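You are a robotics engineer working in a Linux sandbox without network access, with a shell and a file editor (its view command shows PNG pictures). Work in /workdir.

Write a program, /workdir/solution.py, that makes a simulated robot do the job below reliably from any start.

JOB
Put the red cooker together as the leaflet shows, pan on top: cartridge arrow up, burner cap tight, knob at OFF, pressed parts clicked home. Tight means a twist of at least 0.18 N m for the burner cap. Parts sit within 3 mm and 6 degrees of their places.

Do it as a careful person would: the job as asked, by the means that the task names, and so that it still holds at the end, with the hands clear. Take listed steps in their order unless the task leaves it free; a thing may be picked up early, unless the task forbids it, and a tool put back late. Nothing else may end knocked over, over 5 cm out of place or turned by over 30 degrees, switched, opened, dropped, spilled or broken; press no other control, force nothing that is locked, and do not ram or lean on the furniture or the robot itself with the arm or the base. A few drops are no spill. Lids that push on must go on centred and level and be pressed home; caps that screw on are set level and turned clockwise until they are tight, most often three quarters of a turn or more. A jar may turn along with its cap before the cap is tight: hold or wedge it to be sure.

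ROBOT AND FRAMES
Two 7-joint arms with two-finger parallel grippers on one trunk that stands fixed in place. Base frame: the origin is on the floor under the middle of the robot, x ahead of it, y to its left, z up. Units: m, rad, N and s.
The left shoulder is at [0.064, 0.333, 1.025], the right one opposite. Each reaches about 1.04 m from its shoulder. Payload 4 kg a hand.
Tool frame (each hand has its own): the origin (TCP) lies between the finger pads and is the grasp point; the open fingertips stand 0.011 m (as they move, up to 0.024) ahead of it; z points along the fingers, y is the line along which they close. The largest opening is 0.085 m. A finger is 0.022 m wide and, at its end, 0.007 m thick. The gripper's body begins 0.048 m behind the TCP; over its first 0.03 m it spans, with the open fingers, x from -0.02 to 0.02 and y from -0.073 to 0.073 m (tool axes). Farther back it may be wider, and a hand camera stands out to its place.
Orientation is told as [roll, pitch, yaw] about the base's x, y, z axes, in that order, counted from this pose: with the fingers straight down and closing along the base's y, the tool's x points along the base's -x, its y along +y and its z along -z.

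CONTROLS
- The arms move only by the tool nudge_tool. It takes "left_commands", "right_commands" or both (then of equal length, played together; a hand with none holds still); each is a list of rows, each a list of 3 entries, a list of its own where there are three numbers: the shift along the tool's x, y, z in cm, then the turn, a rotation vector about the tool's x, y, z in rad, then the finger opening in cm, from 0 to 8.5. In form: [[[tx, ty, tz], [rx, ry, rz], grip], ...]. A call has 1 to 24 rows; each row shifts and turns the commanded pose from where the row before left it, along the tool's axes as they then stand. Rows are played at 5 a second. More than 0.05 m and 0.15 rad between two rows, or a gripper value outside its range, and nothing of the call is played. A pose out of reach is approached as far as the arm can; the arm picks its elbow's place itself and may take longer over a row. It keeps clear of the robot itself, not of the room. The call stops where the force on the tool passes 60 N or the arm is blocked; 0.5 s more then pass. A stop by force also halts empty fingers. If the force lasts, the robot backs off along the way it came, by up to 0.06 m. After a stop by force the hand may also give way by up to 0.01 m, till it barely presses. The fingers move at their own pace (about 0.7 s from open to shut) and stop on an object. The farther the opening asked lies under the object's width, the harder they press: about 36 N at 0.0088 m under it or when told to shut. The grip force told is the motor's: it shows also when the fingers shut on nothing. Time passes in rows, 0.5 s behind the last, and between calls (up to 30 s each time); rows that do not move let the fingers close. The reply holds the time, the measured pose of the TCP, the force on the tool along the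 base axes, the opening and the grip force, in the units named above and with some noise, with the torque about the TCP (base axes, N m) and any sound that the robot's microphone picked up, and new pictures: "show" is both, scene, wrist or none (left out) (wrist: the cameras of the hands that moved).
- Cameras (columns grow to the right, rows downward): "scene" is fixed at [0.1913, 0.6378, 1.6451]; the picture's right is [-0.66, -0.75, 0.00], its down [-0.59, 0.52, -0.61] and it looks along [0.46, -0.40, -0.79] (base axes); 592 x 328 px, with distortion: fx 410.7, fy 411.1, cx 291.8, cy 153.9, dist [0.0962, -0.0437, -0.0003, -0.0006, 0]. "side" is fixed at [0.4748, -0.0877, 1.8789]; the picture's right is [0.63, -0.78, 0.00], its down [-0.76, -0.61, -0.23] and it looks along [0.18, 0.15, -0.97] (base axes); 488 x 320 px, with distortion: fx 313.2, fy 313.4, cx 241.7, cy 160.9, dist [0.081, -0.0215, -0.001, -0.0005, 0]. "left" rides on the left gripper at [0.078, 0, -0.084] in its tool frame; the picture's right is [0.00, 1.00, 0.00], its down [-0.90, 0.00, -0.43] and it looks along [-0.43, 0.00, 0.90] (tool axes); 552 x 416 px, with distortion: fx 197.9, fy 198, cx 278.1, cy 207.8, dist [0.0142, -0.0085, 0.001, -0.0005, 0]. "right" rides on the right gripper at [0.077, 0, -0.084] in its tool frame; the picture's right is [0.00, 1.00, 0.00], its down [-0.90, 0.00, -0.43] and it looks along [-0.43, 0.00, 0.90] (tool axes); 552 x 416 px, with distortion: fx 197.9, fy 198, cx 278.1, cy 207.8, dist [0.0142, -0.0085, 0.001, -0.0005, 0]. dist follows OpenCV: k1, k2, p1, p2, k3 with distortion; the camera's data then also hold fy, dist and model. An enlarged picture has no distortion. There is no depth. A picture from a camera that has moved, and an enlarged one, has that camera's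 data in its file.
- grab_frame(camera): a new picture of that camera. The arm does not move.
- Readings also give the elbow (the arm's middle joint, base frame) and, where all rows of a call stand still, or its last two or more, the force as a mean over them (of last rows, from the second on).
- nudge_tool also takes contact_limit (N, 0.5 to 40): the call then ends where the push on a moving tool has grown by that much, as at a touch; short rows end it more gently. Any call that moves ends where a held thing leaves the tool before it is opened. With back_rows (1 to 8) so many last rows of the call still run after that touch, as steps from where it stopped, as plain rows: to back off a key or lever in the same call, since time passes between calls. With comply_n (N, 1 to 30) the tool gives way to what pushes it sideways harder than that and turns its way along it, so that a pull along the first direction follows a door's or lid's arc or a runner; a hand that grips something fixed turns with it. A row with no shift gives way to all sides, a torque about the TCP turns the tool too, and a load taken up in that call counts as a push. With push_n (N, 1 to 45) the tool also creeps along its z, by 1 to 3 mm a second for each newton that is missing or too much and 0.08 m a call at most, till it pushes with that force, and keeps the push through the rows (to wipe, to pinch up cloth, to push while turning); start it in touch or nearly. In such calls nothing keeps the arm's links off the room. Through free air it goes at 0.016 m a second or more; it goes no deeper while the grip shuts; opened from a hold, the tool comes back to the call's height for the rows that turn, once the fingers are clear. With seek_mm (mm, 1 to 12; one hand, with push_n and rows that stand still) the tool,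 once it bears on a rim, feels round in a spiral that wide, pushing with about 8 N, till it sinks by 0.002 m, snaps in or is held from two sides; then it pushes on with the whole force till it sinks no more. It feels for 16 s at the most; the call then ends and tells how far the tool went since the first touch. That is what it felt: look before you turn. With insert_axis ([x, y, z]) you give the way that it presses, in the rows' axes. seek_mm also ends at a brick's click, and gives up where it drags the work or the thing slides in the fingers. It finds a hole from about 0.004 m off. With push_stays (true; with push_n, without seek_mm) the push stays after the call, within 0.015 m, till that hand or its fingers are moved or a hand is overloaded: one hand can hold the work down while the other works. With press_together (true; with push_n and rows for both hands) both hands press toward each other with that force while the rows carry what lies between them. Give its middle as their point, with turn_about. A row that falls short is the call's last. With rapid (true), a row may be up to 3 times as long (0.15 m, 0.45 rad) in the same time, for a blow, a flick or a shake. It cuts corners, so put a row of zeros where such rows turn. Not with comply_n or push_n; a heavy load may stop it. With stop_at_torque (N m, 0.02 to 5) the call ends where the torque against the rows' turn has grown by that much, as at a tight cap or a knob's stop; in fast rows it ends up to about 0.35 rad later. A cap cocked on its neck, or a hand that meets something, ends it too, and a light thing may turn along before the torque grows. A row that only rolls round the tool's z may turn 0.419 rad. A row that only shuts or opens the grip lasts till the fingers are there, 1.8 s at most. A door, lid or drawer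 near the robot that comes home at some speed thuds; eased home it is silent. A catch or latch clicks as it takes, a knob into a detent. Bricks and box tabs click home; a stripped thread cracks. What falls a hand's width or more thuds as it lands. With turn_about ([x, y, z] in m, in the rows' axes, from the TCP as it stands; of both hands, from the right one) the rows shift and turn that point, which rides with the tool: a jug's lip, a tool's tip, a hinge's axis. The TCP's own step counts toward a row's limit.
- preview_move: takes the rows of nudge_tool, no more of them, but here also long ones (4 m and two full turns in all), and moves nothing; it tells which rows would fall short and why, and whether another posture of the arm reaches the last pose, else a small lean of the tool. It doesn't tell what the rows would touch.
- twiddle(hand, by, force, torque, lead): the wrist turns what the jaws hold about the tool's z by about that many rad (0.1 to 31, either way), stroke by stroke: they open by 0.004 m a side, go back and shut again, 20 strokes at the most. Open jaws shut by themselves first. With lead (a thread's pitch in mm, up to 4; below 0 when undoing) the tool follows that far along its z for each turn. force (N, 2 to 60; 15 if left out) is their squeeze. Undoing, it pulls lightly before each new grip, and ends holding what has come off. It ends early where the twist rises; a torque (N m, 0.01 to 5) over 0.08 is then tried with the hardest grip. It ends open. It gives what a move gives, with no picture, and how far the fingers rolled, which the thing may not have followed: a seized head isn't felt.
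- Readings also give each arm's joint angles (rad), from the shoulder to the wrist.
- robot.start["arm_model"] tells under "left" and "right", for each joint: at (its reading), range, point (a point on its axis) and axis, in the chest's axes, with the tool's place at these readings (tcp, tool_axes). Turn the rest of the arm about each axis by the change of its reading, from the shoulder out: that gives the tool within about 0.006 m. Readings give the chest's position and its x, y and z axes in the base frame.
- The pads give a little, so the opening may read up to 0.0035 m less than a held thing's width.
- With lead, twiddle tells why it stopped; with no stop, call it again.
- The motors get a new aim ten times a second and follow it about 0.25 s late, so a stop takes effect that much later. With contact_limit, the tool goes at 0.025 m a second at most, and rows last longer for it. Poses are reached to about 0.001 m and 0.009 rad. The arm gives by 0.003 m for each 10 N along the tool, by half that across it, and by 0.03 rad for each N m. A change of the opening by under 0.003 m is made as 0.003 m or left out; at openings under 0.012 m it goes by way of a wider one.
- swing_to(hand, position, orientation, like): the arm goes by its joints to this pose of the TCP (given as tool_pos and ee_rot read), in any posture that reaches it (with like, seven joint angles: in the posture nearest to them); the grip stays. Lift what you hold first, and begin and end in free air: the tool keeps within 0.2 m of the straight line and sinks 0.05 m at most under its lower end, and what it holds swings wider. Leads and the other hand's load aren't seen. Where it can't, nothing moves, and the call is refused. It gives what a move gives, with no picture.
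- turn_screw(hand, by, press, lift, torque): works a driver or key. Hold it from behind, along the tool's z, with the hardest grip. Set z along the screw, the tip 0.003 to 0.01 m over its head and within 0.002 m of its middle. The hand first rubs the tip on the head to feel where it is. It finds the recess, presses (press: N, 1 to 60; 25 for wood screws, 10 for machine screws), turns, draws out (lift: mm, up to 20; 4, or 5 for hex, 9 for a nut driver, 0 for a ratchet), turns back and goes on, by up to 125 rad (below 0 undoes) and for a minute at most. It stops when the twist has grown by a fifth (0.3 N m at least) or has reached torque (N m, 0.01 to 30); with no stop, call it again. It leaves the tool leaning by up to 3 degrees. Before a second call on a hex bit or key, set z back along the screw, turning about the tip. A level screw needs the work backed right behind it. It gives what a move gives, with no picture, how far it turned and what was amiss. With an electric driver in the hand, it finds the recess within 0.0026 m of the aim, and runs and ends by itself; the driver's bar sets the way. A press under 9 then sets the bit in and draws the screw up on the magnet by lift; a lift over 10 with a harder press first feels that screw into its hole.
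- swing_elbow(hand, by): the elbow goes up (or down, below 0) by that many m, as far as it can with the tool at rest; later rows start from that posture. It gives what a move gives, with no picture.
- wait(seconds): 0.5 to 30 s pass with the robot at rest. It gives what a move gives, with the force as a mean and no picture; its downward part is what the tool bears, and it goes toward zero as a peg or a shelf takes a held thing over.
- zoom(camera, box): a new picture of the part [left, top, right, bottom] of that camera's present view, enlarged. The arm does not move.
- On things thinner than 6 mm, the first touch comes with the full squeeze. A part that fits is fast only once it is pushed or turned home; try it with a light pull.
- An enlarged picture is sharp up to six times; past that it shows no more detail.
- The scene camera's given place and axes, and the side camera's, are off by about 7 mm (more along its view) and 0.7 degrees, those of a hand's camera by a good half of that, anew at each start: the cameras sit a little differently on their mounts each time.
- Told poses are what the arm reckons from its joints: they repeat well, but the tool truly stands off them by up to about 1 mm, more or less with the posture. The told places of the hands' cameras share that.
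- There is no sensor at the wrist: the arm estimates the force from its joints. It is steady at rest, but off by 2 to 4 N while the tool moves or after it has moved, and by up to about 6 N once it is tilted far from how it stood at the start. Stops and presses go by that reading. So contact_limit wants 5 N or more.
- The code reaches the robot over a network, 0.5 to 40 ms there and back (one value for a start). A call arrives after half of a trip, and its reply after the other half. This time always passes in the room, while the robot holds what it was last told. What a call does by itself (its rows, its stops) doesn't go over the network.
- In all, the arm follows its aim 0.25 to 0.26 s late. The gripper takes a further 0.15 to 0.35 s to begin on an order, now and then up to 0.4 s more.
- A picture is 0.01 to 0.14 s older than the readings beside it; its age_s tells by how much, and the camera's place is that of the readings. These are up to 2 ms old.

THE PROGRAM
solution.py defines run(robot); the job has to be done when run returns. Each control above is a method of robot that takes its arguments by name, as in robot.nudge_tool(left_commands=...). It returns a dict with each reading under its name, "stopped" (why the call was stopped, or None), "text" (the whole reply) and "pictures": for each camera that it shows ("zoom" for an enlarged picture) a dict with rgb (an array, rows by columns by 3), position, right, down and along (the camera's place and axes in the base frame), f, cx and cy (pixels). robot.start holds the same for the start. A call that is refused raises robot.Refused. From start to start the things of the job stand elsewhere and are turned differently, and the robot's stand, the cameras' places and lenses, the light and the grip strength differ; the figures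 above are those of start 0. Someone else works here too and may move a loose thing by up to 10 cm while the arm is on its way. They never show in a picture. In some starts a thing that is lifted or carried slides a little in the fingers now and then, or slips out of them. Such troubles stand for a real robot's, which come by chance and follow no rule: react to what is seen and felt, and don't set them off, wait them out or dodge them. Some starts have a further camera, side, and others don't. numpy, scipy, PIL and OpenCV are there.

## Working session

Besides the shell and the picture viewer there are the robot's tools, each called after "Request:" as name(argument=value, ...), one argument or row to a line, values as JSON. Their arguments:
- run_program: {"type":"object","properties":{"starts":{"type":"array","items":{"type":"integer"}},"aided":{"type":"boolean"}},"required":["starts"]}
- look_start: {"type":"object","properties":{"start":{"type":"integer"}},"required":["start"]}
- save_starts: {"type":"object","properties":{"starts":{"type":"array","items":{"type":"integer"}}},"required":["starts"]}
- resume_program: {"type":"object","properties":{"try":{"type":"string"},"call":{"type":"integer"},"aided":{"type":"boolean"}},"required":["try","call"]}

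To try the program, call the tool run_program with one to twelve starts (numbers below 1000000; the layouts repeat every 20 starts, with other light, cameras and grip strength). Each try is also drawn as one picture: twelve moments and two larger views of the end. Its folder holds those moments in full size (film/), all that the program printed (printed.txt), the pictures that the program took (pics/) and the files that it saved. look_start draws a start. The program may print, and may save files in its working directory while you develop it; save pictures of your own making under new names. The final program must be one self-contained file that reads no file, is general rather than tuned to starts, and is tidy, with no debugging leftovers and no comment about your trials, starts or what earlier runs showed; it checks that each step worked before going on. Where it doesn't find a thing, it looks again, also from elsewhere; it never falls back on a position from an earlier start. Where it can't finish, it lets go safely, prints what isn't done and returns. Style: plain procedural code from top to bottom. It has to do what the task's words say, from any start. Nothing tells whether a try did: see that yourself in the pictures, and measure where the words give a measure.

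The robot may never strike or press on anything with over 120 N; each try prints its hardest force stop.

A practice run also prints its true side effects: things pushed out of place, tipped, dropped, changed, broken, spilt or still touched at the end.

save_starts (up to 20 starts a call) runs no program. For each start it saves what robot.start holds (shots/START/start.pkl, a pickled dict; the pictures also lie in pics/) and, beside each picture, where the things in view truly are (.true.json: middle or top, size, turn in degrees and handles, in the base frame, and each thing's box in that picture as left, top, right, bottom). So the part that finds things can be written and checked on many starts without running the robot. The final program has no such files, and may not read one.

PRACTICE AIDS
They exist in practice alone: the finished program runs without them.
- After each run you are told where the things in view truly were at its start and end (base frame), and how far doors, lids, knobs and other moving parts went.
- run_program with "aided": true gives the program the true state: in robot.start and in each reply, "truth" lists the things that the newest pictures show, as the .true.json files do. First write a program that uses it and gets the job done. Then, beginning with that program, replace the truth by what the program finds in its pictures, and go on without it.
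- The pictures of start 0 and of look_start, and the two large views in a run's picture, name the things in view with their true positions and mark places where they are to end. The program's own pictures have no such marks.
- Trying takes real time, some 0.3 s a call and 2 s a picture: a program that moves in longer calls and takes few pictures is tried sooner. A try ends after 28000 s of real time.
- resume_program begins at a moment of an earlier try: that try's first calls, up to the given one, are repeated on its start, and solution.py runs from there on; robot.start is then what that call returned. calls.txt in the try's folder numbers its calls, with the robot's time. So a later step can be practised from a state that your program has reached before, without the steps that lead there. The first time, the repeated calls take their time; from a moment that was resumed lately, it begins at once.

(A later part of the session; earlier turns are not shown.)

```bash
cd /workdir; cat src/d_shape.py src/e_parts.py
```

```text
# ---------------------------------------------------------------- shapes (mm)
# A shape is a list of pieces: convex solids, edge lines, cones whose outline shows, and spots of known colour.

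def solid(corners):
    return [("solid", np.array(corners, float), None)]


def line(*points):
    return [("line", np.array(points, float), None)]


def loop(*points):
    return line(*points, points[0])


def circle(radius, z, sides=48):
    angles = np.arange(sides) * 2 * np.pi / sides
    return np.c_[radius * np.cos(angles), radius * np.sin(angles), np.full(sides, z)]


def rings(*profile):
    return [piece for radius, z in profile for piece in loop(*circle(radius, z))]


def outline(*profile):
    return [("cone", np.array([[0, 0, z0], [0, 0, z1]], float), (r0, r1))
            for (r0, z0), (r1, z1) in zip(profile, profile[1:])]


def painted(colour, lines):
    return [("paint", points, colour) for _, points, _ in lines]


def turned(*profile):
    return solid(np.vstack([circle(radius, z, 16) for radius, z in profile]))


def block(xs, ys, zs):
    return solid(list(itertools.product(xs, ys, zs)))


def oblong(xs, ys, z):
    return loop((xs[0], ys[0], z), (xs[1], ys[0], z), (xs[1], ys[1], z), (xs[0], ys[1], z))


def sheet_metal(points, half):
    return solid([(x, y, z) for x, z in points for y in (-half, half)])


def at(shape, position=(0, 0, 0), rotation=(0, 0, 0)):
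    pose = frame(position, turn(np.array(rotation) * DEG))
    return [(kind, carry(pose, points), extra) for kind, points, extra in shape]


def round_about(shape, count, first=0):
    return [piece for k in range(count) for piece in at(shape, rotation=(0, 0, first + 360 * k / count))]


def surface_points(corners, spacing):
    hull, found = ConvexHull(corners), [corners]
    for a, b, c in corners[hull.simplices]:
        steps = int(max(np.linalg.norm(b - a), np.linalg.norm(c - a), np.linalg.norm(c - b)) / spacing) + 1
        u, v = np.mgrid[0:steps + 1, 0:steps + 1].reshape(2, -1, 1) / steps
        found.append((a + u * (b - a) + v * (c - a))[(u + v <= 1 + 1e-9)[:, 0]])
    found = np.vstack(found)
    return found[np.unique(np.round(found / spacing * 1.5), axis=0, return_index=True)[1]]


def model(shape, spacing):
    """Turn a shape into what fitting and clearance checks need, in metres."""
    solids = [data * MM for kind, data, _ in shape if kind == "solid"]
    planes = [np.unique(np.round(ConvexHull(corners).equations, 6), axis=0) for corners in solids]
    corners = np.vstack(solids)
    middle = (corners.min(0) + corners.max(0)) / 2
    made = {"planes": np.vstack(planes), "first": np.cumsum([0] + [len(p) for p in planes[:-1]]), "solids": solids,
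            "corners": corners, "middle": middle, "radius": np.linalg.norm(corners - middle, axis=1).max(), "cones": [],
            "points": np.zeros((0, 3)), "tangents": np.zeros((0, 3)), "spots": np.zeros((0, 3)), "colours": np.zeros(0, int)}
    for kind, data, extra in shape:
        run = np.r_[0, np.cumsum(np.linalg.norm(np.diff(data, axis=0), axis=1))]
        count = max(int(run[-1] / spacing / (2 if kind == "paint" else 1)), 12 if len(data) > 12 else 2)
        shares = (np.arange(count) + 0.5) / count
        points = np.array([np.interp(shares * run[-1], run, column) for column in data.T]).T * MM
        if kind == "cone":
            made["cones"].append((data * MM, np.array(extra) * MM, shares[:, None]))
        elif kind == "line":
            tangents = unit(np.diff(data, axis=0))[np.searchsorted(run, shares * run[-1]) - 1]
            made.update(points=np.r_[made["points"], points], tangents=np.r_[made["tangents"], tangents])
        elif kind == "paint":
            made.update(spots=np.r_[made["spots"], points], colours=np.r_[made["colours"], [extra] * count])
    return made


def cloud(shape):
    if "cloud" not in shape:
        shape["cloud"] = np.vstack([surface_points(corners, 4 * MM) for corners in shape["solids"]])
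    return shape["cloud"]


def finger_tip(width):
    """How far the finger tips stand ahead of the TCP at an opening."""
    return np.sqrt(0.05715 ** 2 - (width / 2 - 0.0062) ** 2) - 0.0333


@functools.lru_cache(maxsize=None)
def hand_model(millimetres, whole):
    """The fingers and palm at an opening; the whole hand has its wrist and camera too."""
    half, tip = millimetres / 2 + 0.2, finger_tip(millimetres * MM) / MM
    knuckle = (63 + half * 0.25, -62 - half * 0.65)
    finger = (solid([(x * side, y, tip - back) for x, back in ((8.5, 0), (11, 2.5), (11, 37.5))
                     for side in (-1, 1) for y in (half, half + 6.5)])
              + block((-7.5, 7.5), (half + 6.5, half + 13.5), (tip - 43, tip - 6))
              + solid([(x, y, z) for x in (-14, 14) for y, z in
                       ((half + 2, tip - 43), (half + 14, tip - 38), (half + 31, tip - 43), (half + 33, tip - 52), knuckle, (50, -85), (30, -75))])
              + solid([(x, y, z) for x in (-19, 19) for y, z in
                       ((half + 1, tip - 56), (half + 8, tip - 60), (20, -72), (6, -60))]))
    palm = block((-20, 20), (-38, 38), (-100, -60)) + block((-15, 15), (-22, 22), (-60, -48))
    body = (turned((39, -98), (39, -240), (50, -360)) + block((-56, -30), (-19, 19), (-121, -79))
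            + block((35, 84), (-46, 46), (-163, -139))
            + solid([(x, y, z) for x, z in ((63, -93), (90, -80), (101, -103), (74, -116)) for y in (-22, 22)]))
    marks = [piece for y in (1, -1) for piece in
             line(*[(11, y * (half + out), tip - back) for out, back in ((1.5, 4), (1.5, 37.45), (6.5, 37.45), (6.5, 4))])
             + line((8, y * half, tip), (-8, y * half, tip)) + line((-11, y * half, tip - 4), (-11, y * half, tip - 35))]
    return model(round_about(finger, 2) + palm + (body if whole else marks), 1.5)


# ---------------------------------------------------------------- the cooker's parts (mm)
# A part's z runs along its axis, from its foot. The case and the board have x to their back and y to their left.

WOOD, GREEN, RED, ORANGE, GOLD, BLUE, DARK, LIGHT = range(8)
BURNER, SOCKET, LOCK_PEG, KNOB_PEG, BAY_AXIS = (0, 55), (-36.5, 55), (-79.6, -65.7), (-77.1, -117.2), -95
DECK, WELL_FLOOR, BOARD_THICKNESS = 60.8, 39.4, 12
RACK = [(-5 + 45 * k, 206) for k in range(4)]

PEG = turned((3.9, DECK), (3.9, 71), (2.5, 74.6)) + outline((3.9, DECK), (3.9, 71)) + rings((2.5, 74.6))
CASE = (block((-102, 102), (-42, 150), (7, WELL_FLOOR))
        + block((-102, -86), (-42, 150), (7, DECK)) + block((86, 102), (-42, 150), (7, DECK))
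        + block((-86, 86), (141, 150), (7, DECK)) + block((-86, 86), (-42, -31), (7, DECK))
        + block((-102, -56.5), (-150, -42), (7, DECK)) + block((92.5, 102), (-150, -42), (7, DECK))
        + block((-56.5, 92.5), (-150, -148), (7, 46)) + block((-56.5, 92.5), (-148, -142), (7, 38))
        + block((-56.5, 92.5), (-48, -42), (7, 38)) + block((-56.5, 92.5), (-150, -42), (7, 11))
        + loop(*[(x, y, DECK) for x, y in ((92.5, -150), (101.7, -150), (101.7, 150), (-101.7, 150),
                                           (-101.7, -150), (-56.5, -150), (-56.5, -42), (92.5, -42))])
        + oblong((-86, 86), (-31, 141), DECK) + oblong((-86, 86), (-31, 141), WELL_FLOOR)
        + oblong((-101.7, 101.7), (-150, 150), 7)
        + [piece for x in (-101.7, 101.7) for y in (-150, 150) for piece in line((x, y, 7), (x, y, DECK))]
        + at(turned((22, WELL_FLOOR), (22, 45)) + turned((9, 45), (9, 67), (7, 71)) + turned((4, 71), (4, 81), (3, 83))
             + outline((9, 45), (9, 67)) + outline((4, 71), (4, 81))
             + rings((22, WELL_FLOOR), (22, 45.3), (7, 71), (3, 83)), (*BURNER, 0))
        + at(turned((9.2, WELL_FLOOR), (9.2, 48.5)) + outline((9.2, WELL_FLOOR), (9.2, 48))
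             + rings((8.7, 49), (7.5, 49)), (*SOCKET, 0))
        + at(PEG, (*LOCK_PEG, 0)) + at(PEG, (*KNOB_PEG, 0))
        + painted(RED, line((97, -145, DECK), (97, 146, DECK), (-97, 146, DECK), (-97, -145, DECK))
                  + line((-65, -145, DECK), (-65, -37, DECK), (90, -37, DECK)))
        + painted(LIGHT, oblong((-65, 65), (-10, 120), WELL_FLOOR)))

BOARD = (block((-165, 165), (-460, 460), (-BOARD_THICKNESS, 0)) + oblong((-165, 165), (-460, 460), 0)
         + painted(WOOD, oblong((-155, 155), (-450, 450), 0)) + painted(GREEN, oblong((-180, 180), (-475, 475), -BOARD_THICKNESS)))
FIXTURES = ([piece for x, y in RACK for piece in block((x - 5.5, x + 5.5), (y - 31, y + 8), (0, 10))]
            + at(turned((10.5, 0), (10.5, 14)), (-61, 210, 0))
            + [piece for y in (-272, -222) for piece in block((-122, -50), (y - 4, y + 4), (0, 12))])
LEAFLET_SIDE = solid([(x, y, z) for x, z in ((228, 0), (228, 45), (300, 250), (310, 0)) for y in (-300, 300)])

PIN = (turned((4.8, 0), (6, 2), (6, 32), (3.9, 35)) + turned((1, 35), (1, 40))
       + outline((4.8, 0), (6, 2), (6, 32), (3.9, 35)) + outline((1, 35), (1, 40)) + rings((4.8, 0), (3.9, 35))
       + painted(LIGHT, rings((6, 6), (6, 17), (6, 28))))
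DRUM = (turned((26, 0), (26, 26)) + outline((26, 0), (26, 25)) + rings((26, 0), (25.6, 26), (9.7, 26), (9.7, 0))
        + painted(LIGHT, rings((18, 26), (18, 0))))
CAP = (turned((27.7, 0), (27.7, 13.8), (3, 16)) + outline((27.7, 0), (27.7, 13)) + rings((27.7, 0), (27.3, 13.8))
       + painted(GOLD, rings((21, 14.5), (10, 15.5), (18, 0))))
LEVER = (turned((9, 0), (9, 24)) + outline((9, 0.5), (9, 23.5)) + rings((8.6, 0), (4.6, 0), (8.6, 24), (9, 14.8))
         + painted(BLUE, rings((9, 4), (9, 20), (5, 24), (7, 0))))
KNOB = (turned((16, 0), (16, 14)) + outline((16, 0), (16, 14)) + rings((16, 0), (15.7, 14), (4.6, 0))
        + block((-16, 16), (-4, 4), (14, 28)) + oblong((-16, 16), (-3.9, 3.9), 28)
        + [piece for x in (-16, 16) for y in (-3.9, 3.9) for piece in line((x, y, 14), (x, y, 28))]
        + oblong((2, 16), (-1.7, 1.7), 28.2)
        + painted(DARK, rings((16, 7), (11, 0)) + line((-15, 0, 28), (0, 0, 28)) + line((-16, 0, 16), (-16, 0, 27)))
        + painted(LIGHT, line((3, 0, 28.2), (16, 0, 28.2))))

FLANGE = [(93, -86, 15), (93, 86, 15), (91, 91, 15), (86, 93, 15)]
SLOT = (block((60, 97), (-5.5, 5.5), (0, 12)) + oblong((63, 94), (-2.5, 2.5), 12) + oblong((60, 97), (-5.5, 5.5), 12))
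PLATE = (round_about(block((80, 93), (-90, 90), (13, 15)) + block((79, 83), (-80, 80), (0, 14)) + line(*FLANGE), 4)
         + round_about(solid([(r * np.cos(a), r * np.sin(a), z) for r in (48, 80) for a in (-0.2, 0.2) for z in (0, 2.5)]), 16)
         + round_about(SLOT, 4, 45) + rings((47.2, 2.5)) + painted(DARK, oblong((-87, 87), (-87, 87), 15) + rings((56, 2.5))))

PRONG_TOP = [(-33, 45), (24, 45), (27, 50), (33, 50)]
PRONG_SIDE = [(-4, 0), (-4, 15), (-10, 15), (-10, 0), (-16, 0), (-16, 26), (-33, 39), *PRONG_TOP, (30, 15), (26, 15), (26, 0)]
PRONG = (sheet_metal([(-16, 15), (30, 15), (32.5, 45), (-16, 45)], 2) + sheet_metal([(-16, 26), (-16, 45), (-33, 45), (-33, 39)], 2)
         + sheet_metal([(24, 45), (27, 50), (33, 50), (32.5, 45)], 2)
         + block((-16, -10), (-2, 2), (0, 15)) + block((-4, 26), (-2, 2), (0, 15))
         + [piece for y in (-2, 2) for piece in loop(*[(x, y, z) for x, z in PRONG_SIDE])]
         + [piece for x, z in PRONG_TOP for piece in line((x, -2, z), (x, 2, z))]
         + painted(LIGHT, line((-32, 0, 45), (22, 0, 45))))

ARROW = [(0, -3.3, 5), (0, -3.3, 77.5), (-1.3, -9.5, 77.5), (0, 0, 98.3), (-1.3, 9.5, 77.5), (0, 3.3, 77.5), (0, 3.3, 5)]
CARTRIDGE = (turned((32.5, 0), (32.5, 104), (14, 121)) + turned((14, 121), (16.3, 126)) + turned((2, 126), (2, 135))
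             + outline((32.5, 0), (32.5, 103.7)) + outline((2, 127), (2, 135))
             + rings((32.5, 0), (32.5, 4.3), (32.5, 98.4), (16.3, 125.4))
             + painted(ORANGE, rings((32.5, 9), (32.5, 94)))
             + at(line(*ARROW) + painted(LIGHT, line((0, 0, 6), (0, 0, 92))), (32.5, 0, 0)))

HOOD = (block((-72.3, 72.3), (-50.8, 50.8), (24, 47)) + block((70, 72.3), (-50.8, 50.8), (0, 47))
        + block((-70.1, 72.3), (-50.8, -48), (0, 47)) + block((-70.1, 72.3), (48, 50.8), (0, 47))
        + block((-21.5, 21.5), (-7.7, 7.7), (47, 62.5)) + oblong((-21.5, 21.5), (-7.7, 7.7), 62)
        + oblong((-21.5, 21.5), (-7.7, 7.7), 47) + oblong((-72.3, 72.3), (-50.8, 50.8), 47)
        + line((-70.1, -50.8, 0), (72.3, -50.8, 0), (72.3, 50.8, 0), (-70.1, 50.8, 0)) + line((-72.3, -50.8, 24), (-72.3, 50.8, 24))
        + [piece for y in (-50.8, 50.8) for piece in line((72.3, y, 0), (72.3, y, 47))
           + line((-72.3, y, 47), (-72.3, y, 24), (-70.1, y, 24), (-70.1, y, 0))]
        + painted(RED, oblong((-62, 62), (-41, 41), 47) + line((72.3, -40, 8), (72.3, 40, 8)))
        + painted(DARK, line((-18, 0, 62.5), (18, 0, 62.5))))

HANDLE_ROOT, HANDLE_RISE = (57.4, 0, 57.4), 15.8
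PAN = (turned((55, 0), (56, 3))
       + round_about(solid([(r * np.cos(a), r * np.sin(a), z) for r, z in ((54, 0), (57, 0), (57.5, 65.5), (60.2, 65.5))
                            for a in (-np.pi / 24, np.pi / 24)]), 24)
       + rings((60.2, 65.5), (57.1, 65.5), (56.9, 1)) + outline((56.9, 1), (60.2, 65.5))
       + at(turned((8.4, 0), (10.5, 45), (10.5, 112)) + outline((8.4, 0), (10.5, 45), (10.5, 112)) + rings((10.5, 112))
            + painted(DARK, rings((9.5, 25), (10.5, 50), (10.5, 75), (10.5, 100))), HANDLE_ROOT, (0, 90 - HANDLE_RISE, 0)))

MODELS = {"case": model(CASE, 5), "board": model(BOARD, 12), "fixtures": model(FIXTURES + LEAFLET_SIDE, 5),
          "pin": model(PIN, 1.5), "drum": model(DRUM, 3), "cap": model(CAP, 3), "plate": model(PLATE, 4),
          "prong": model(PRONG, 2), "cartridge": model(CARTRIDGE, 4), "hood": model(HOOD, 4),
          "lever": model(LEVER, 1.5), "knob": model(KNOB, 2), "pan": model(PAN, 5)}
```

```bash
cd /workdir; cat src/f_fit.py src/g_cal.py
```

```text
# ---------------------------------------------------------------- fitting shapes to pictures

def hand_in(view):
    return hand_model(round(view["opening"] / MM), False), view["tool"]


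def hidden(points, eye, shape, pose):
    """Which points the shape hides from the eye."""
    back = inverse(pose)
    eye, points = carry(back, eye), carry(back, points)
    way = unit(eye - points)
    along = np.maximum(((shape["middle"] - points) * way).sum(1, keepdims=True), 0)
    near = np.linalg.norm(points + along * way - shape["middle"], axis=1) < shape["radius"]
    covered = np.zeros(len(points), bool)
    if near.any():
        normals, offsets = shape["planes"][:, :3], shape["planes"][:, 3] + 0.25 * MM
        start = points[near] @ normals.T + offsets
        rate = eye @ normals.T + offsets - start
        share = -start / np.where(abs(rate) < 1e-9, 1e-9, rate)
        enter = np.maximum.reduceat(np.where(rate <= -1e-9, share, 0.004), shape["first"], axis=1)
        leave = np.minimum.reduceat(np.where(rate > -1e-9, share, 1), shape["first"], axis=1)
        covered[near] = (enter < leave).any(1)
    return covered


def edge_points(shape, pose, eye):
    """Points and tangents of the shape's lines and of its cones' outlines as seen from the eye."""
    points, tangents = [shape["points"]], [shape["tangents"]]
    local = carry(inverse(pose), eye)
    for ends, radii, shares in shape["cones"]:
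        length = np.linalg.norm(ends[1] - ends[0])
        axis = (ends[1] - ends[0]) / length
        height = (local - ends[0]) @ axis
        across = local - ends[0] - height * axis
        cosine = (radii[0] + (radii[1] - radii[0]) * height / length) / (np.linalg.norm(across) + 1e-9)
        if abs(cosine) < 0.95:
            for side in (-1, 1):
                out = cosine * unit(across) + side * np.sqrt(1 - cosine ** 2) * np.cross(axis, unit(across))
                a, b = ends + radii[:, None] * out
                points.append(a + shares * (b - a))
                tangents.append(np.tile(unit(b - a), (len(shares), 1)))
    return carry(pose, np.vstack(points)), np.vstack(tangents) @ pose[:3, :3].T


def in_sight(view, shape, points, others):
    """Which of a shape's points lie in the picture, hidden neither by the other things nor by the hand."""
    pixels, camera = project(view, points), camera_pose(view)
    keep = ((pixels > 4) & (pixels < np.array(view["rgb"].shape[1::-1]) - 5)).all(1)
    keep &= (points - camera[:3, 3]) @ camera[:3, 2] > 0.02
    for other in [*others] + [hand_in(view)] * (shape is not hand_in(view)[0]):
        keep[keep] = ~hidden(points[keep], camera[:3, 3], *other)
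    return keep


def facing_edges(view, shape, pose):
    """The edge points that face the camera, and their normals in the picture."""
    eye = camera_pose(view)[:3, 3]
    points, tangents = edge_points(shape, pose, eye)
    keep = ~hidden(points, eye, shape, pose) & (np.linalg.norm(np.cross(tangents, unit(points - eye)), axis=1) > 0.2)
    along = unit(project(view, points[keep] + 1e-4 * tangents[keep]) - project(view, points[keep]))
    return points[keep], along[:, ::-1] * [1, -1]


def facing_spots(view, shape, pose):
    spots = carry(pose, shape["spots"])
    keep = ~hidden(spots, camera_pose(view)[:3, 3], shape, pose)
    return spots[keep], shape["colours"][keep]


def sample(image, pixels):
    flat = np.asarray(pixels, np.float32).reshape(len(pixels), -1, 2)
    values = cv2.remap(image, flat, None, cv2.INTER_LINEAR, borderMode=cv2.BORDER_REPLICATE)
    return values.reshape(*np.shape(pixels)[:-1], -1)


def shades(view):
    if "shades" not in view:
        view["shades"] = np.log(cv2.GaussianBlur(view["rgb"].astype(np.float32), (0, 0), 0.8) + 25)
    return view["shades"]


def tints(rgb):
    red, green, blue = np.moveaxis(np.log(cv2.blur(rgb.astype(np.float32), (3, 3)) + 12), 2, 0)
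    return red - green, blue - green


def ramp(values, none, full):
    return np.clip((values - none) / (full - none), 0, 1)


def colours(view):
    """How well each pixel goes with each of the named colours, from 0 to 1."""
    if "colours" not in view:
        red, blue = (tint - cast for tint, cast in zip(tints(view["rgb"]), S["cast"][view["hand"]]))
        level, strength = view["rgb"].mean(2), np.hypot(red, blue)
        green = ramp(red, -0.04, -0.11) * ramp(blue, 0.08, 0)
        view["colours"] = np.array([
            ramp(blue, -0.16, -0.24) * ramp(blue, -0.62, -0.5) * ramp(red, 0.03, 0.1) * ramp(red, 0.48, 0.38), green,
            ramp(red + blue, 0.15, 0.35) * ramp(red, 0.15, 0.3), ramp(red, 0.33, 0.43) * ramp(blue, -0.35, -0.5),
            ramp(red + blue, -0.22, -0.38) * ramp(blue, -0.35, -0.5) * ramp(red, 0.56, 0.48), ramp(blue - red, 0.25, 0.45),
            ramp(level, 105, 70) * ramp(strength, 0.4, 0.25) * (1 - green * ramp(level, 40, 60)),
            ramp(level, 70, 105) * ramp(strength, 0.27, 0.17) * (1 - green)], np.float32)
    return view["colours"]


def look_up(maps, layers, pixels):
    """Values of stacked maps at the nearest pixels, and zero outside the picture."""
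    columns, rows = np.moveaxis(np.rint(pixels).astype(np.int32), -1, 0)
    inside = (columns >= 0) & (columns < maps.shape[2]) & (rows >= 0) & (rows < maps.shape[1])
    return maps.ravel().take((layers * maps.shape[1] + rows) * maps.shape[2] + columns, mode="clip") * inside


def edges_across(view, pixels, normals, reach):
    """Offsets and strengths (0 to 1) of the best few picture edges along each normal."""
    steps = np.arange(-reach - 2, reach + 3)
    along = normals[:, None, None, ::-1] * [1, -1] * np.array([-3, -1.5, 0, 1.5, 3])[:, None]
    grid = pixels[:, None, None] + normals[:, None, None] * steps[:, None, None] + along
    profile = sample(shades(view), grid).mean(2)
    slope = np.linalg.norm(profile[:, 2:] - profile[:, :-2], axis=2)
    before, middle, after = slope[:, :-2], slope[:, 1:-1], slope[:, 2:]
    peaks = np.where((middle >= before) & (middle > after), middle, 0)
    offsets = steps[2:-2] + 0.5 * (before - after) / np.minimum(before - 2 * middle + after, -1e-6) * (peaks > 0)
    best = np.argsort(-peaks, axis=1)[:, :6]
    peaks = np.take_along_axis(peaks, best, 1)
    return np.take_along_axis(offsets, best, 1), peaks ** 2 / (peaks ** 2 + 0.1 ** 2)


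def measure_edges(view, shape, pose, others, reach):
    """Edge candidates in metres across each model edge, and the direction in which each is measured."""
    points, normals = facing_edges(view, shape, pose)
    keep = in_sight(view, shape, points, others)
    if keep.sum() < 6:
        return None
    points, normals, camera = points[keep], normals[keep], camera_pose(view)
    local = carry(inverse(camera), points)
    scale = view["f"] / local[:, 2]
    offsets, strengths = edges_across(view, project(view, points), normals, int(np.clip(reach * scale.mean(), 4, 40)))
    ways = np.c_[normals, -(normals * local[:, :2]).sum(1) / local[:, 2]] @ camera[:3, :3].T
    return {"points": points, "ways": ways, "offsets": offsets / scale[:, None], "strengths": strengths,
            "pixel": 1 / scale, "unseen": (~keep).sum()}


def leverage(measure, middle, axes):
    """How the measured edges move as the thing shifts along the axes and turns about them."""
    return np.c_[measure["ways"] @ axes, np.cross(measure["points"] - middle, measure["ways"]) @ axes]


def nudged(pose, change, middle, axes):
    return frame(middle + axes @ change[:3], turn(axes @ change[3:])) @ frame(-middle) @ pose


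def solve_edges(measures, slopes, leeway, prior, reach):
    """The change of the unknowns that brings most model edges onto picture edges."""
    offsets, strengths, pixel = (np.concatenate([m[key] for m in measures]) for key in ("offsets", "strengths", "pixel"))
    slopes, change, weight = np.vstack(slopes), np.zeros(len(prior)), np.diag(leeway ** -2.0)
    share = np.concatenate([np.full(len(m["pixel"]), min(1, 40 / len(m["pixel"]))) for m in measures])
    for width in reach * np.array([0.5, 0.4, 0.3, 0.22, 0.16, 0.12, 0.09, 0.07]):
        blur = np.maximum(width, np.hypot(pixel, 0.15 * MM))
        miss = offsets - (slopes @ change)[:, None]
        belief = strengths * np.exp(-0.5 * (miss / blur[:, None]) ** 2)
        total = belief.sum(1)
        trust = share * total / (total + 0.15) / (pixel ** 2 + (0.2 * MM) ** 2)
        pull = (belief * miss).sum(1) / (total + 1e-12)
        change += np.linalg.solve((slopes.T * trust) @ slopes + weight, slopes.T @ (trust * pull) - weight @ (prior + change))
    return change


def likeness(shape, poses, views, others):
    """How well the views show the shape's edges and colours at the poses, from 0 to 1."""
    hits, count, paint = 0, 5, {}
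    for view, pose in zip(views, poses):
        measure = measure_edges(view, shape, pose, others, 1.5 * MM)
        if measure:
            blur = np.hypot(1.2 * measure["pixel"], 0.35 * MM)[:, None]
            hits += (measure["strengths"] * np.exp(-0.5 * (measure["offsets"] / blur) ** 2)).max(1).sum()
            count += len(blur) + 0.1 * measure["unseen"]
        spots, names = facing_spots(view, shape, pose)
        keep = in_sight(view, shape, spots, others)
        for name, value in zip(names[keep], look_up(colours(view), names[keep], project(view, spots[keep]))):
            paint.setdefault(name, []).append(value)
    shares = [(np.sum(values) + 0.7) / (len(values) + 1) for values in paint.values()]
    return float(hits / count * (0.5 + 0.5 * np.mean(shares or [0.7])))


def fit(shape, pose, views, slack, others=(), reaches=(6, 3, 1.5), axes=np.eye(3), anchor=None):
    """Refine a pose on the views' edges. `slack` gives its leeway from `anchor` along and about `axes` (mm, degrees).

    Earlier views may shift a little against the last, as the arm's readings do. Returns the pose and its likeness.
    """
    anchor = pose if anchor is None else anchor
    leeway = np.r_[np.multiply(slack, [MM] * 3 + [DEG] * 3), np.full(3 * len(views) - 3, 0.5 * MM), np.full(3, 1e-6)]
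    drift = np.zeros((len(views), 3))
    for reach in reaches:
        middle, measures, slopes = carry(pose, shape["middle"]), [], []
        for k, view in enumerate(views):
            measure = measure_edges(view, shape, shifted(pose, drift[k]), others, reach * MM)
            if measure:
                slope = np.zeros((len(measure["ways"]), len(leeway)))
                slope[:, :6] = leverage(measure, middle, axes)
                slope[:, 6 + 3 * k:9 + 3 * k] = measure["ways"]
                measures.append(measure)
                slopes.append(slope)
        if not measures:
            return pose, 0.0
        prior = np.r_[(middle - carry(anchor, shape["middle"])) @ axes, turn_vector(pose @ inverse(anchor)) @ axes, drift.ravel()]
        change = solve_edges(measures, slopes, leeway, prior, reach * MM)
        pose = nudged(pose, change[:6], middle, axes)
        drift += change[6:].reshape(-1, 3)
    return pose, likeness(shape, [shifted(pose, shift) for shift in drift], views, others)


def edge_maps(view, tolerance):
    """For eight directions, how strong an edge lies within `tolerance` pixels of each pixel."""
    key = ("edges", int(np.clip(round(tolerance), 1, 25)))
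    if key not in view:
        across, down = (cv2.Sobel(shades(view), cv2.CV_32F, dx, 1 - dx, scale=0.25) for dx in (1, 0))
        power = np.array([((np.cos(a) * across + np.sin(a) * down) ** 2).sum(2) for a in np.arange(8) * np.pi / 8], np.float32)
        strength = power / (power + 0.17 ** 2) * (power / (power.max(0) + 1e-9)) ** 4
        disc = cv2.getStructuringElement(cv2.MORPH_ELLIPSE, (2 * key[1] + 1,) * 2)
        view[key] = np.array([cv2.blur(cv2.dilate(layer, disc), (key[1] | 1,) * 2) for layer in strength])
    return view[key]


def scan(view, shape, poses, shifts, tolerance):
    """A rough likeness for each of the poses moved by each of the shifts."""
    back, mean = inverse(camera_pose(view)), shifts.mean(0)
    moved = ((shifts - mean) @ back[:3, :3].T).astype(np.float32)[:, None]
    distance = carry(back @ shifted(poses[0], mean), shape["middle"])[2]
    edges, scores = edge_maps(view, tolerance * view["f"] / max(distance, 0.05)), []

    def values(maps, layers, points, most):
        thin = slice(None, None, len(points) // most + 1)
        local = carry(back, points[thin]).astype(np.float32) + moved
        pixels = np.float32(view["f"]) * local[..., :2] / np.maximum(local[..., 2:], 0.01) + np.float32(view["centre"])
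        return look_up(maps, layers[thin], pixels).sum(1) / max(local.shape[1], 1)

    for pose in poses:
        points, normals = facing_edges(view, shape, shifted(pose, mean))
        spots, names = facing_spots(view, shape, shifted(pose, mean))
        paint = [values(colours(view), names[names == name], spots[names == name], 24) for name in set(names)]
        directions = np.rint(np.arctan2(normals[:, 1], normals[:, 0]) * 8 / np.pi).astype(int) % 8
        scores.append(values(edges, directions, points, 70) * (0.3 + 0.7 * np.mean(paint or [0.7], axis=0)))
    return np.array(scores)


def grid(*steps):
    return np.array(list(itertools.product(*steps)), float)


# ---------------------------------------------------------------- where the hand cameras really sit

def pad_views(hand):
    return [look(hand, carry(tool_pose(hand), ball((0, side * 46 * MM, -8 * MM), 0.03))) for side in (1, -1)]


def mount_from_pads(hand, pads):
    """Shift the camera's mount so that the finger pads show where they are."""
    shape, tool = hand_in(pads[0])
    shifts = grid(*[np.arange(-12, 13, 1.5) * MM] * 3)
    scores = sum(scan(view, shape, [tool], shifts, 1.2 * MM)[0] for view in pads)
    fits = [fit(shape, shifted(tool, shifts[k]), pads, (3, 3, 3, 0.5, 0.5, 0.5), reaches=(3, 1.5, 1.5))
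            for k in np.argsort(-scores)[:10]]
    seen, _ = max(fits, key=lambda found: found[1])
    S["mount"][hand] = inverse(seen) @ tool @ S["mount"][hand]


def tune_mount(hand, pads, views, case):
    """Fit the camera's mount and the case's pose together, on the pads and on several views of the case."""
    leeway = np.r_[[3 * MM] * 3, [0.7 * DEG] * 3, [5 * MM] * 3, [0.05 * DEG] * 2, DEG,
                   np.tile([0.4 * MM] * 3 + [0.1 * DEG] * 3, len(views))]
    state = np.zeros(len(leeway))
    for reach in (6, 4, 3, 2, 1.5):
        measures, slopes = [], []
        for k, view in enumerate(views + pads):
            tool, own = view["tool"], slice(12 + 6 * k, 18 + 6 * k)
            if k < len(views):
                measure = measure_edges(view, MODELS["case"], nudged(case, state[own], tool[:3, 3], np.eye(3)), (), reach * MM)
            else:
                measure = measure_edges(view, *hand_in(view), (), 1.5 * MM)
            if measure:
                slope = np.zeros((len(measure["ways"]), len(leeway)))
                slope[:, :6] = -leverage(measure, tool[:3, 3], tool[:3, :3])
                if k < len(views):
                    slope[:, 6:12] = leverage(measure, case[:3, 3], np.eye(3))
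                    slope[:, own] = leverage(measure, tool[:3, 3], np.eye(3))
                measures.append(measure)
                slopes.append(slope)
        change = solve_edges(measures, slopes, leeway, state, reach * MM)
        state += change
        S["mount"][hand] = frame(change[:3], turn(change[3:6])) @ S["mount"][hand]
        case = nudged(case, change[6:12], case[:3, 3], np.eye(3))
    return case


def note_cast(hand, views):
    """The camera's colour cast, from the wood of the board."""
    red, blue = np.concatenate([np.reshape(tints(view["rgb"]), (2, -1)) for view in views], axis=1)
    wood = np.hypot(red - 0.22, blue + 0.32) < 0.17
    if wood.mean() > 0.03:
        S["cast"][hand] = (np.median(red[wood]) - 0.22, np.median(blue[wood]) + 0.32)
    for view in views:
        view.pop("colours", None)
```

```bash
cd /workdir; cat src/h_find.py; for f in lib collect ds2 viz t1 t3 mm; do echo "#### $f"; cat dev/$f.py; done
```

```text
# ---------------------------------------------------------------- finding things

def yaws(count, span=360):
    return [turn(EZ * k * span * DEG / count) for k in range(count)]


def leaning(degrees, turns):
    return [turn(heading(k * np.pi / 4) * degrees * DEG) @ axes for k in range(8) for axes in turns]


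def lying(count, rolls=1):
    return [yaw @ turn(EY * -np.pi / 2) @ roll for yaw in yaws(count) for roll in yaws(rolls)]


UPRIGHT, UPSIDE_DOWN = [np.eye(3)], [turn(EX * np.pi)]
# For each kind: its main colour, the step of the search (mm), and the ways it may rest.
SEARCH = {"case": (RED, 8, yaws(60)), "plate": (DARK, 7, yaws(15, 90)), "hood": (RED, 6, yaws(36)),
          "cartridge": (ORANGE, 6, lying(30, 6) + yaws(4)), "pan": (DARK, 7, yaws(36) + leaning(35, yaws(24))),
          "prong": (LIGHT, 3, yaws(36) + [yaw @ turn(EX * side * np.pi / 2) for yaw in yaws(36) for side in (-1, 1)]),
          "drum": (LIGHT, 3, UPRIGHT + leaning(22, UPRIGHT) + lying(18)[:9]),
          "cap": (GOLD, 3, UPRIGHT + leaning(22, UPRIGHT)),
          "knob": (DARK, 3, yaws(18) + leaning(30, yaws(12)) + lying(18, 8)),
          "lever": (BLUE, 2.5, lying(18) + UPRIGHT + UPSIDE_DOWN + leaning(60, UPRIGHT) + leaning(120, UPRIGHT)),
          "pin": (LIGHT, 2.5, lying(24) + UPRIGHT)}
PRONGS = [f"prong {k + 1}" for k in range(4)]


def kind_of(thing):
    return thing.split()[0]


def shape_of(thing):
    return MODELS[kind_of(thing)]


def middle_of(thing):
    return carry(S["where"][thing], shape_of(thing)["middle"])


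def others_than(*things):
    return [(shape_of(name), pose) for name, pose in S["where"].items() if name not in (*things, "board")]


def ground(points):
    """Height of the board or the table under each point."""
    board = S["where"]["board"]
    beside = (abs(carry(inverse(board), points)[..., :2]) > [0.165, 0.46]).any(-1)
    return board[2, 3] - BOARD_THICKNESS * MM * beside


def support(points, thing):
    """Height of the highest broad thing under each point."""
    height = ground(points)
    for name in {"case", "plate", "hood"} & set(S["where"]) - {thing}:
        surface = carry(S["where"][name], cloud(shape_of(name)))
        _, near = cKDTree(surface[:, :2]).query(points[:, :2], 16, distance_upper_bound=3 * MM)
        height = np.maximum(height, np.r_[surface[:, 2], 0][near].max(1))
    return height


def resting(shape, axes):
    """The pose with these axes that rests on the origin."""
    return frame(-np.r_[(axes @ shape["middle"])[:2], (shape["corners"] @ axes[2]).min()], axes)


def guesses(thing, view, centre, half, on_top):
    """The likeliest rough poses of a thing within `half` of `centre`, with their scores."""
    shape, (colour, step, rests) = shape_of(thing), SEARCH[kind_of(thing)]
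    places = centre + grid(*[np.arange(-reach, reach, step * MM) for reach in half], [0])
    places = places[in_sight(view, shape, places, ())]
    if len(places) == 0:
        return []
    places[:, 2] = support(places, thing)
    middles = places + EZ * min(abs(shape["corners"] - shape["middle"]).max(0).min(), 0.03)
    size = view["f"] * shape["radius"] / np.linalg.norm(middles.mean(0) - camera_pose(view)[:3, 3])
    share = cv2.blur(colours(view)[colour], (int(1.4 * size) | 1,) * 2)
    likely = look_up(share[None], 0, project(view, middles)) > (0.02 if kind_of(thing) == "prong" else 0.06)
    places = places[likely & (on_top | (places[:, 2] < ground(places) + MM))]
    for name in set(PRONGS) & set(S["where"]) - {thing} if kind_of(thing) == "prong" else ():
        places = places[np.linalg.norm((places - middle_of(name))[:, :2], axis=1) > 0.015]
    if len(places) == 0:
        return []
    poses = [resting(shape, axes) for axes in rests]
    scores = scan(view, shape, poses, places, 0.7 * step * MM)
    return [(scores[k].max(), shifted(poses[k], places[scores[k].argmax()])) for k in np.argsort(-scores.max(1))[:12]]


def distinct(thing, scored, most):
    """The best poses that differ from each other."""
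    kept, corners = [], shape_of(thing)["corners"]
    for item in sorted(scored, key=lambda item: -item[0]):
        apart = [np.linalg.norm(carry(item[1], corners) - carry(other[1], corners), axis=1).mean() for other in kept]
        if min(apart, default=1) > 0.3 * shape_of(thing)["radius"]:
            kept.append(item)
    return kept[:most]


def spot_in(thing, views, centre, half, on_top=False):
    """The best pose that any one of the views shows, with its likeness."""
    scored = [(score, pose, view) for view in views for score, pose in guesses(thing, view, centre, half, on_top)]
    step = SEARCH[kind_of(thing)][1]
    fits = [fit(shape_of(thing), pose, [view], (step, step, 3, 10, 10, 10), others_than(thing), (1.5 * step, step, 2.5, 1.5))
            for _, pose, view in distinct(thing, scored, 5)]
    return max(fits, key=lambda found: found[1], default=(None, 0))


def other_ways(thing, pose):
    """Poses that look much like this one."""
    middle = shape_of(thing)["middle"]
    turns = {"pin": [EX], "lever": [EX], "knob": [EZ], "hood": [EZ], "prong": [EZ]}.get(kind_of(thing), [])
    return [pose @ frame(middle, turn(axis * np.pi)) @ frame(-middle) for axis in turns]


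def best_pose(thing, views, centre, half, known=()):
    """The pose that agrees best with all of the views, and its likeness."""
    shape, others, step = shape_of(thing), others_than(thing), SEARCH[kind_of(thing)][1]
    scored = [guess for view in views for guess in guesses(thing, view, centre, (half, half), True)]
    slack, reaches = (6, 6, 6, 15, 15, 15), (2 * step, 1.5 * step, step, 2, 1.5)
    fits = [fit(shape, pose, views, slack, others, reaches) for pose in [*known, *(item[1] for item in distinct(thing, scored, 6))]]
    pose, _ = max(fits, key=lambda found: found[1], default=(None, 0))
    if pose is None:
        return None, 0
    fits = [fit(shape, way, views, slack, others, (4, 2.5, 1.5)) for way in [pose, *other_ways(thing, pose)]]
    return max(fits, key=lambda found: found[1])


def board_pose(views, case):
    """The board, which the case stands on."""
    shape, shifts = MODELS["board"], grid(*[np.arange(-0.14, 0.14, 0.007)] * 2, [0])
    poses = [frame(case[:3, 3], turn(EZ * angle)) for angle in np.arange(-8, 9, 2) * DEG]
    scores = sum(scan(view, shape, poses, shifts, 6 * MM) for view in views)
    turned_by, moved_by = np.unravel_index(scores.argmax(), scores.shape)
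    return fit(shape, shifted(poses[turned_by], shifts[moved_by]), views, (8, 8, 0.01, 0.01, 0.01, 2), others_than(), (12, 6, 3))
#### lib
import glob as _g, pickle, json, time, sys, os
for _f in sorted(_g.glob('/workdir/src/[a-y]_*.py')): exec(compile(open(_f).read(),_f,'exec'))
np.set_printoptions(precision=4,suppress=True,linewidth=200)
def T(name,r=None):
    r=r or S['robot'].start
    return [t for t in r['truth'] if name in t['name']]
def rundir(d):
    if d=='last': return sorted(_g.glob('/workdir/runs/*'))[-1]
    return d if os.path.exists(d) else _g.glob('/workdir/runs/'+d+'*')[0]
#### collect
exec(open('/workdir/dev/lib.py').read())
def run(robot):
    begin(robot); V=[]; t0=time.time()
    TR=[json.load(open(f)) for f in _g.glob('/workdir/shots/*/pics/000_scene.true.json')]
    truth={}
    def snap(h,pts,tag,**k):
        v=look(h,pts); v['tag']=tag; v.update(k); V.append(v)
    def note(h):
        r=robot.grab_frame(camera=h)
        for t in r['truth']:
            truth[t['name']+(str(round(t['centre'][0],2)) if 'prong' in t['name'] else '')]=t
    def go(h,P):
        A=tool_pose(h); hi=max(A[2,3],P[2,3],0.93)
        move(h,frame([*A[:2,3],hi],A[:3,:3]),frame([*P[:2,3],hi],P[:3,:3]),P,rest=1)
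        a=tool_pose(h); play(h,[STILL]); d=inverse(a)@tool_pose(h); e=inverse(P)@a
        print('go',round(reach_margin(h,P),2),np.round(e[:3,3]*1e3,1),np.round(turn_vector(e)*1e3,0),'drift',np.round(d[:3,3]*1e3,1),np.round(turn_vector(d)*1e3,1))
    for h,y in(('right',-0.3),('left',0.45)):
        swing_arm(h,frame([0.5,y,1.08],tool_axes(np.zeros(3),0)))
    for h,y in(('right',-0.28),('left',0.48),('left',0.1)):
        go(h,looking_pose(h,[0.6,y,0.75],0.41,10*DEG,0,0)); note(h)
        snap(h,ball([0.69,y,0.75],0.3),'all',y=y)
        for x in (0.575,0.8):
            for dy in (-0.12,0.12):
                snap(h,np.array([x,y+dy,0.755])+np.array([[.13,.14,0],[.13,-.14,0],[-.13,.14,0],[-.13,-.14,0]]),'tile',y=y)
        if y!=0.1:
            for s in (1,-1): snap(h,carry(tool_pose(h),ball([8*MM,s*46*MM,-8*MM],0.026)),'pad')
    c=np.array(truth['red cooker case']['centre'])
    for h,vs in (('left',[(10,180,0),(35,135,120),(30,-135,-120)]),('right',[(15,-135,40),(35,180,150),(35,-90,-90)])):
        for sl,az,tw in vs:
            go(h,looking_pose(h,c+[0,0.03 if h=='left' else -0.04,0],0.27,sl*DEG,az*DEG,tw*DEG))
            snap(h,ball(c,0.17),'case'); 
            for s in (1,-1): snap(h,carry(tool_pose(h),ball([8*MM,s*46*MM,-8*MM],0.026)),'pad')
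        go(h,frame([0.5,0.45 if h=='left' else -0.35,1.05],tool_axes(np.zeros(3),0)))
    for key,rad in (('pin',.05),('lever',.045),('knob',.05),('cap',.06),('drum',.06),('plate',.14),('prong',.08),('cartridge',.1),('hood',.11),('custard',.14)):
        t=[t for n,t in truth.items() if key in n and not (key=='cartridge' and 'hood' in n)]
        if not t: print('no',key); continue
        c=np.array(t[0]['centre']); h='left' if c[1]>-0.02 else 'right'
        if key=='cartridge': go('left',frame([0.5,0.45,1.05],tool_axes(np.zeros(3),0)))
        b=bearing(c-shoulder(h))
        for sl,az,tw in ((15,150,0),(35,-130,-70)):
            go(h,looking_pose(h,c,0.17+rad*0.8,sl*DEG,b+az*DEG,b+tw*DEG)); snap(h,ball(c,rad),key)
    pickle.dump((V,{k:S[k] for k in('mount','told_mount','lens')},truth),open('views.pkl','wb'))
    print('\n'*30,time.time()-t0,S['read']['t'])
#### ds2
exec(open('/workdir/dev/lib.py').read())
exec(open('/workdir/dev/viz.py').read())
def load(k):
    global V,TR
    V,M,TR=pickle.load(open(sorted(_g.glob(f'/workdir/runs/0[01][0-9]_start{k}/views.pkl'))[-1],'rb')); S.update(M)
    f=f'/workdir/dev/cal_{k}.pkl'
    if os.path.exists(f): S.update(pickle.load(open(f,'rb')))
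    return V
def tag(t): return [v for v in V if v['tag']==t]
#### viz
def ortho(v,P,ur,vr,k,grid=10,ax=(1,0),flip=(-1,-1),level=0):
    """plane of frame P; picture x along axis ax[0], y along ax[1]; mm"""
    us=np.arange(ur[0],ur[1],1/k)[::flip[0]]; vs=np.arange(vr[0],vr[1],1/k)[::flip[1]]
    U,W=np.meshgrid(us,vs); X=np.full(U.shape+(3,),float(level)); X[...,ax[0]]=U; X[...,ax[1]]=W
    p=project(v,carry(P,X*MM)).astype(np.float32)
    im=cv2.remap(v['rgb'],p[...,0],p[...,1],cv2.INTER_CUBIC)[:,:,::-1].copy(); o=im.copy()
    for g in range(int(np.ceil(ur[0]/grid))*grid,int(ur[1]),grid):
        x=int(np.argmin(abs(us-g))); cv2.line(o,(x,0),(x,o.shape[0]),(255,255,0),1); cv2.putText(im,str(g),(x-8,10),0,0.33,(0,255,255),1); cv2.putText(o,str(g),(x-8,10),0,0.33,(0,255,255),1)
    for g in range(int(np.ceil(vr[0]/grid))*grid,int(vr[1]),grid):
        y=int(np.argmin(abs(vs-g))); cv2.line(o,(0,y),(o.shape[1],y),(255,255,0),1); cv2.putText(im,str(g),(0,y+3),0,0.33,(0,255,255),1); cv2.putText(o,str(g),(0,y+3),0,0.33,(0,255,255),1)
    return cv2.addWeighted(im,0.75,o,0.25,0)
def sheet(ims,cols,name='a',k=1):
    H=max(i.shape[0] for i in ims); W=max(i.shape[1] for i in ims); o=[]
    for i in ims:
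        c=np.zeros((H,W,3),np.uint8); c[:i.shape[0],:i.shape[1]]=i; o.append(c)
    while len(o)%cols: o.append(o[0]*0)
    im=np.vstack([np.hstack(o[i:i+cols]) for i in range(0,len(o),cols)])
    if k!=1: im=cv2.resize(im,None,fx=k,fy=k,interpolation=cv2.INTER_AREA if k<1 else cv2.INTER_CUBIC)
    cv2.imwrite(f'/workdir/v/{name}.jpg',im,[1,92])
def raw(v,t='',rot=False):
    im=v['rgb'][:,:,::-1]
    im=(im[::-1,::-1] if rot else im).copy(); cv2.putText(im,str(t),(3,14),0,0.5,(0,255,255),1); return im
def tri(obs,P=None):
    A=np.zeros((3,3));b=np.zeros(3);L=[]
    for v,p in obs:
        r=rays(v,np.array(p,float)); c=camera_pose(v)[:3,3]; Q=np.eye(3)-np.outer(r,r); A+=Q;b+=Q@c;L.append((Q,c))
    X=np.linalg.solve(A,b); e=max(np.linalg.norm(Q@(X-c)) for Q,c in L)
    if P is not None: X=carry(inverse(P),X)
    return np.round(X*1e3,1),round(e*1e3,1)
def picks(views,cols,pts,P,rot=True,k=1):
    for name,ps in pts.items():
        o=[]
        for x,y in ps:
            x,y=x/k,y/k; v=views[int(y//416)*cols+int(x//552)]; p=np.array([x%552,y%416])
            o.append((v,np.array([551,415])-p if rot else p))
        print(name,*tri(o,P))
def over(v,items,t='',others=(),k=1,crop=None):
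    im=v['rgb'][:,:,::-1].copy()
    if k!=1: im=cv2.resize(im,None,fx=k,fy=k,interpolation=cv2.INTER_CUBIC)
    allp=[]
    for sh,P in items:
        sh=MODELS[sh] if isinstance(sh,str) else sh
        pts,n=facing_edges(v,sh,P); px=project(v,pts[in_sight(v,sh,pts,others)]); allp.append(px)
        for p in (px+0.5)*k-0.5: cv2.circle(im,tuple(int(round(c*8)) for c in p),7,(0,255,0),-1,cv2.LINE_AA,3)
    if crop and len(np.vstack(allp)):
        a=np.vstack(allp)*k; c=(a.min(0)+a.max(0))/2; r=max((a.max(0)-a.min(0)).max()*0.62,30)
        im=cv2.warpAffine(im,np.array([[crop/2/r,0,crop/2-c[0]*crop/2/r],[0,crop/2/r,crop/2-c[1]*crop/2/r]]),(crop,crop),flags=cv2.INTER_AREA)
    cv2.putText(im,str(t),(3,14),0,0.45,(0,255,255),1); return im
def ps(P): return np.r_[P[:3,3]*1e3,Rotation.from_matrix(P[:3,:3]).as_euler('xyz')/DEG].round(1)
#### t1
exec(open('/workdir/dev/ds2.py').read())
for k in (1,2,6,9):
    if os.path.exists(f'dev/cal_{k}.pkl'): os.remove(f'dev/cal_{k}.pkl')
    load(k); S['cast']={h:(0,0) for h in HANDS}
    t=TR['red cooker case']; C=frame([*t['centre'][:2],0.752])@spin((t['yaw']+90)*DEG)
    for h in HANDS:
        t0=time.time()
        pads=[v for v in tag('pad') if v['hand']==h]; note_cast(h,[v for v in tag('all') if v['hand']==h])
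        mount_from_pads(h,pads[:2]); m1=S['mount'][h].copy()
        cs=[v for v in tag('case') if v['hand']==h]
        c0,s0=fit(MODELS['case'],C,cs,(5,5,5,.1,.1,1))
        c=tune_mount(h,pads[:2],cs,c0)
        print(k,h,np.round(S['cast'][h],2),'pads',ps(m1@inverse(S['told_mount'][h])),'tune',ps(S['mount'][h]@inverse(m1)),'case',ps(inverse(C)@c),round(s0,2),round(fit(MODELS['case'],c,cs,(1,1,1,.1,.1,.3))[1],2),round(likeness(hand_in(pads[0])[0],[v['tool'] for v in pads],pads,()),2),round(time.time()-t0,1))
    pickle.dump({'mount':S['mount'],'cast':S['cast']},open(f'dev/cal_{k}.pkl','wb'))
#### t3
exec(open('/workdir/dev/ds2.py').read())
NM={'case':'red cooker case','board':'cooker board','plate':'square drip plate','hood':'cartridge hood','cartridge':'short orange cartridge','pan':'little custard pan','drum':'burner drum','cap':'burner cap','knob':'pointer knob','lever':'lever grip','pin':'spark pin'}
def err(th,P):
    if P is None: return None
    m=carry(P,shape_of(th)['middle']); ts=[TR[NM[th]]] if th in NM else [t for n,t in TR.items() if 'prong' in n]
    t=min(ts,key=lambda t:np.linalg.norm(m-t['centre']))
    return f"{np.round((m-t['centre'])*1e3)} tilt {angle_between(P[:3,2],EZ)/DEG:.0f}/{t['tilt']} yaw x{bearing(P[:3,0])/DEG:.0f} z{bearing(P[:3,2])/DEG:.0f}/{t['yaw']}"
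TAG={'pan':'custard'}
if __name__=='__main__':
  ims=[]
  for k in map(int,sys.argv[1:]):
    load(k); S['where']={'board':frame([0.69,0.1,0.75])}
    t0=time.time()
    P,s=spot_in('case',tag('all'),np.array([0.69,0.1,0.75]),(0.2,0.4)); print(k,'case',err('case',P),round(s,2),round(time.time()-t0,1))
    P,s=fit(MODELS['case'],P,[v for v in tag('case') if v['hand']=='left'],(5,5,5,1,1,1)); S['where']['case']=P
    B,s=board_pose(tag('all'),P); S['where']['board']=B; print('board',err('board',B),round(s,2),round(time.time()-t0,1))
    for n,(x,y) in zip(PRONGS,RACK):
        r=[fit(MODELS['prong'],B@frame([x*MM,y*MM,0])@spin(-np.pi/2),[v],(1,2,.5,2,1,2),others_than(n),(3,1.5)) for v in tag('tile')]
        P,s=max(r,key=lambda r:r[1]); S['where'][n]=P; print(n,err(n,P),round(s,2))
    for th in ('plate','hood','cartridge','pan','drum','cap','knob','lever','pin'):
        t0=time.time()
        P,s=spot_in(th,tag('all') if MODELS[th]['radius']>0.06 else tag('tile'),B[:3,3],(0.225,0.62)); t1=time.time()
        if P is not None: S['where'][th]=P
        vs=tag(TAG.get(th,th))
        Q,q=best_pose(th,vs,middle_of(th)*[1,1,0]+[0,0,B[2,3]],0.04,[P])
        alt=[round(fit(MODELS[th],w,vs,(3,3,3,5,5,5),others_than(th))[1],2) for w in other_ways(th,Q)]
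        print(th,err(th,P),round(s,2),round(t1-t0,1),'|',err(th,Q),round(q,2),alt,round(time.time()-t1,1))
        S['where'][th]=Q
        ims.append(over(vs[1],[(th,Q)],f'{k} {q:.2f}',others_than(th),k=2,crop=200))
  sheet(ims,9)
#### mm
import cv2,glob,numpy as np,sys,os
# usage: mm.py rundir|last pattern cols [first last] [rot] 
a=sys.argv
d=a[1]
if d=='last': d=sorted(glob.glob('/workdir/runs/*'))[-1]
elif not os.path.exists(d): d=glob.glob('/workdir/runs/'+d+'*')[0]
f=sorted(glob.glob(d+'/pics/*'+a[2]+'*.png')+glob.glob(d+'/*'+a[2]+'*.jpg'))
f=[x for x in f if '/000_' not in x]
cols=int(a[3])
if len(a)>4 and a[4]!='-':
    sel=[]
    for part in a[4].split(','):
        if ':' in part: lo,hi=part.split(':'); sel+=f[int(lo or 0):int(hi) if hi else None]
        else: sel.append(f[int(part)])
    f=sel
rot=len(a)>5 and a[5]=='r'
k=float(a[6]) if len(a)>6 else 1
ims=[]
for x in f:
    im=cv2.imread(x)
    if rot: im=im[::-1,::-1].copy()
    c=np.zeros((416,552,3),np.uint8); s=min(416/im.shape[0],552/im.shape[1]); im=cv2.resize(im,None,fx=s,fy=s,interpolation=cv2.INTER_AREA)[:416,:552]; c[:im.shape[0],:im.shape[1]]=im
    c=cv2.resize(c,None,fx=k,fy=k,interpolation=cv2.INTER_AREA)
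    cv2.putText(c,os.path.basename(x)[:-4],(3,14),0,0.5,(0,255,255),1); ims.append(c)
while len(ims)%cols: ims.append(ims[0]*0)
cv2.imwrite('/workdir/v/a.jpg',np.vstack([np.hstack(ims[i:i+cols]) for i in range(0,len(ims),cols)]),[1,90])
print(d,len(f))
```

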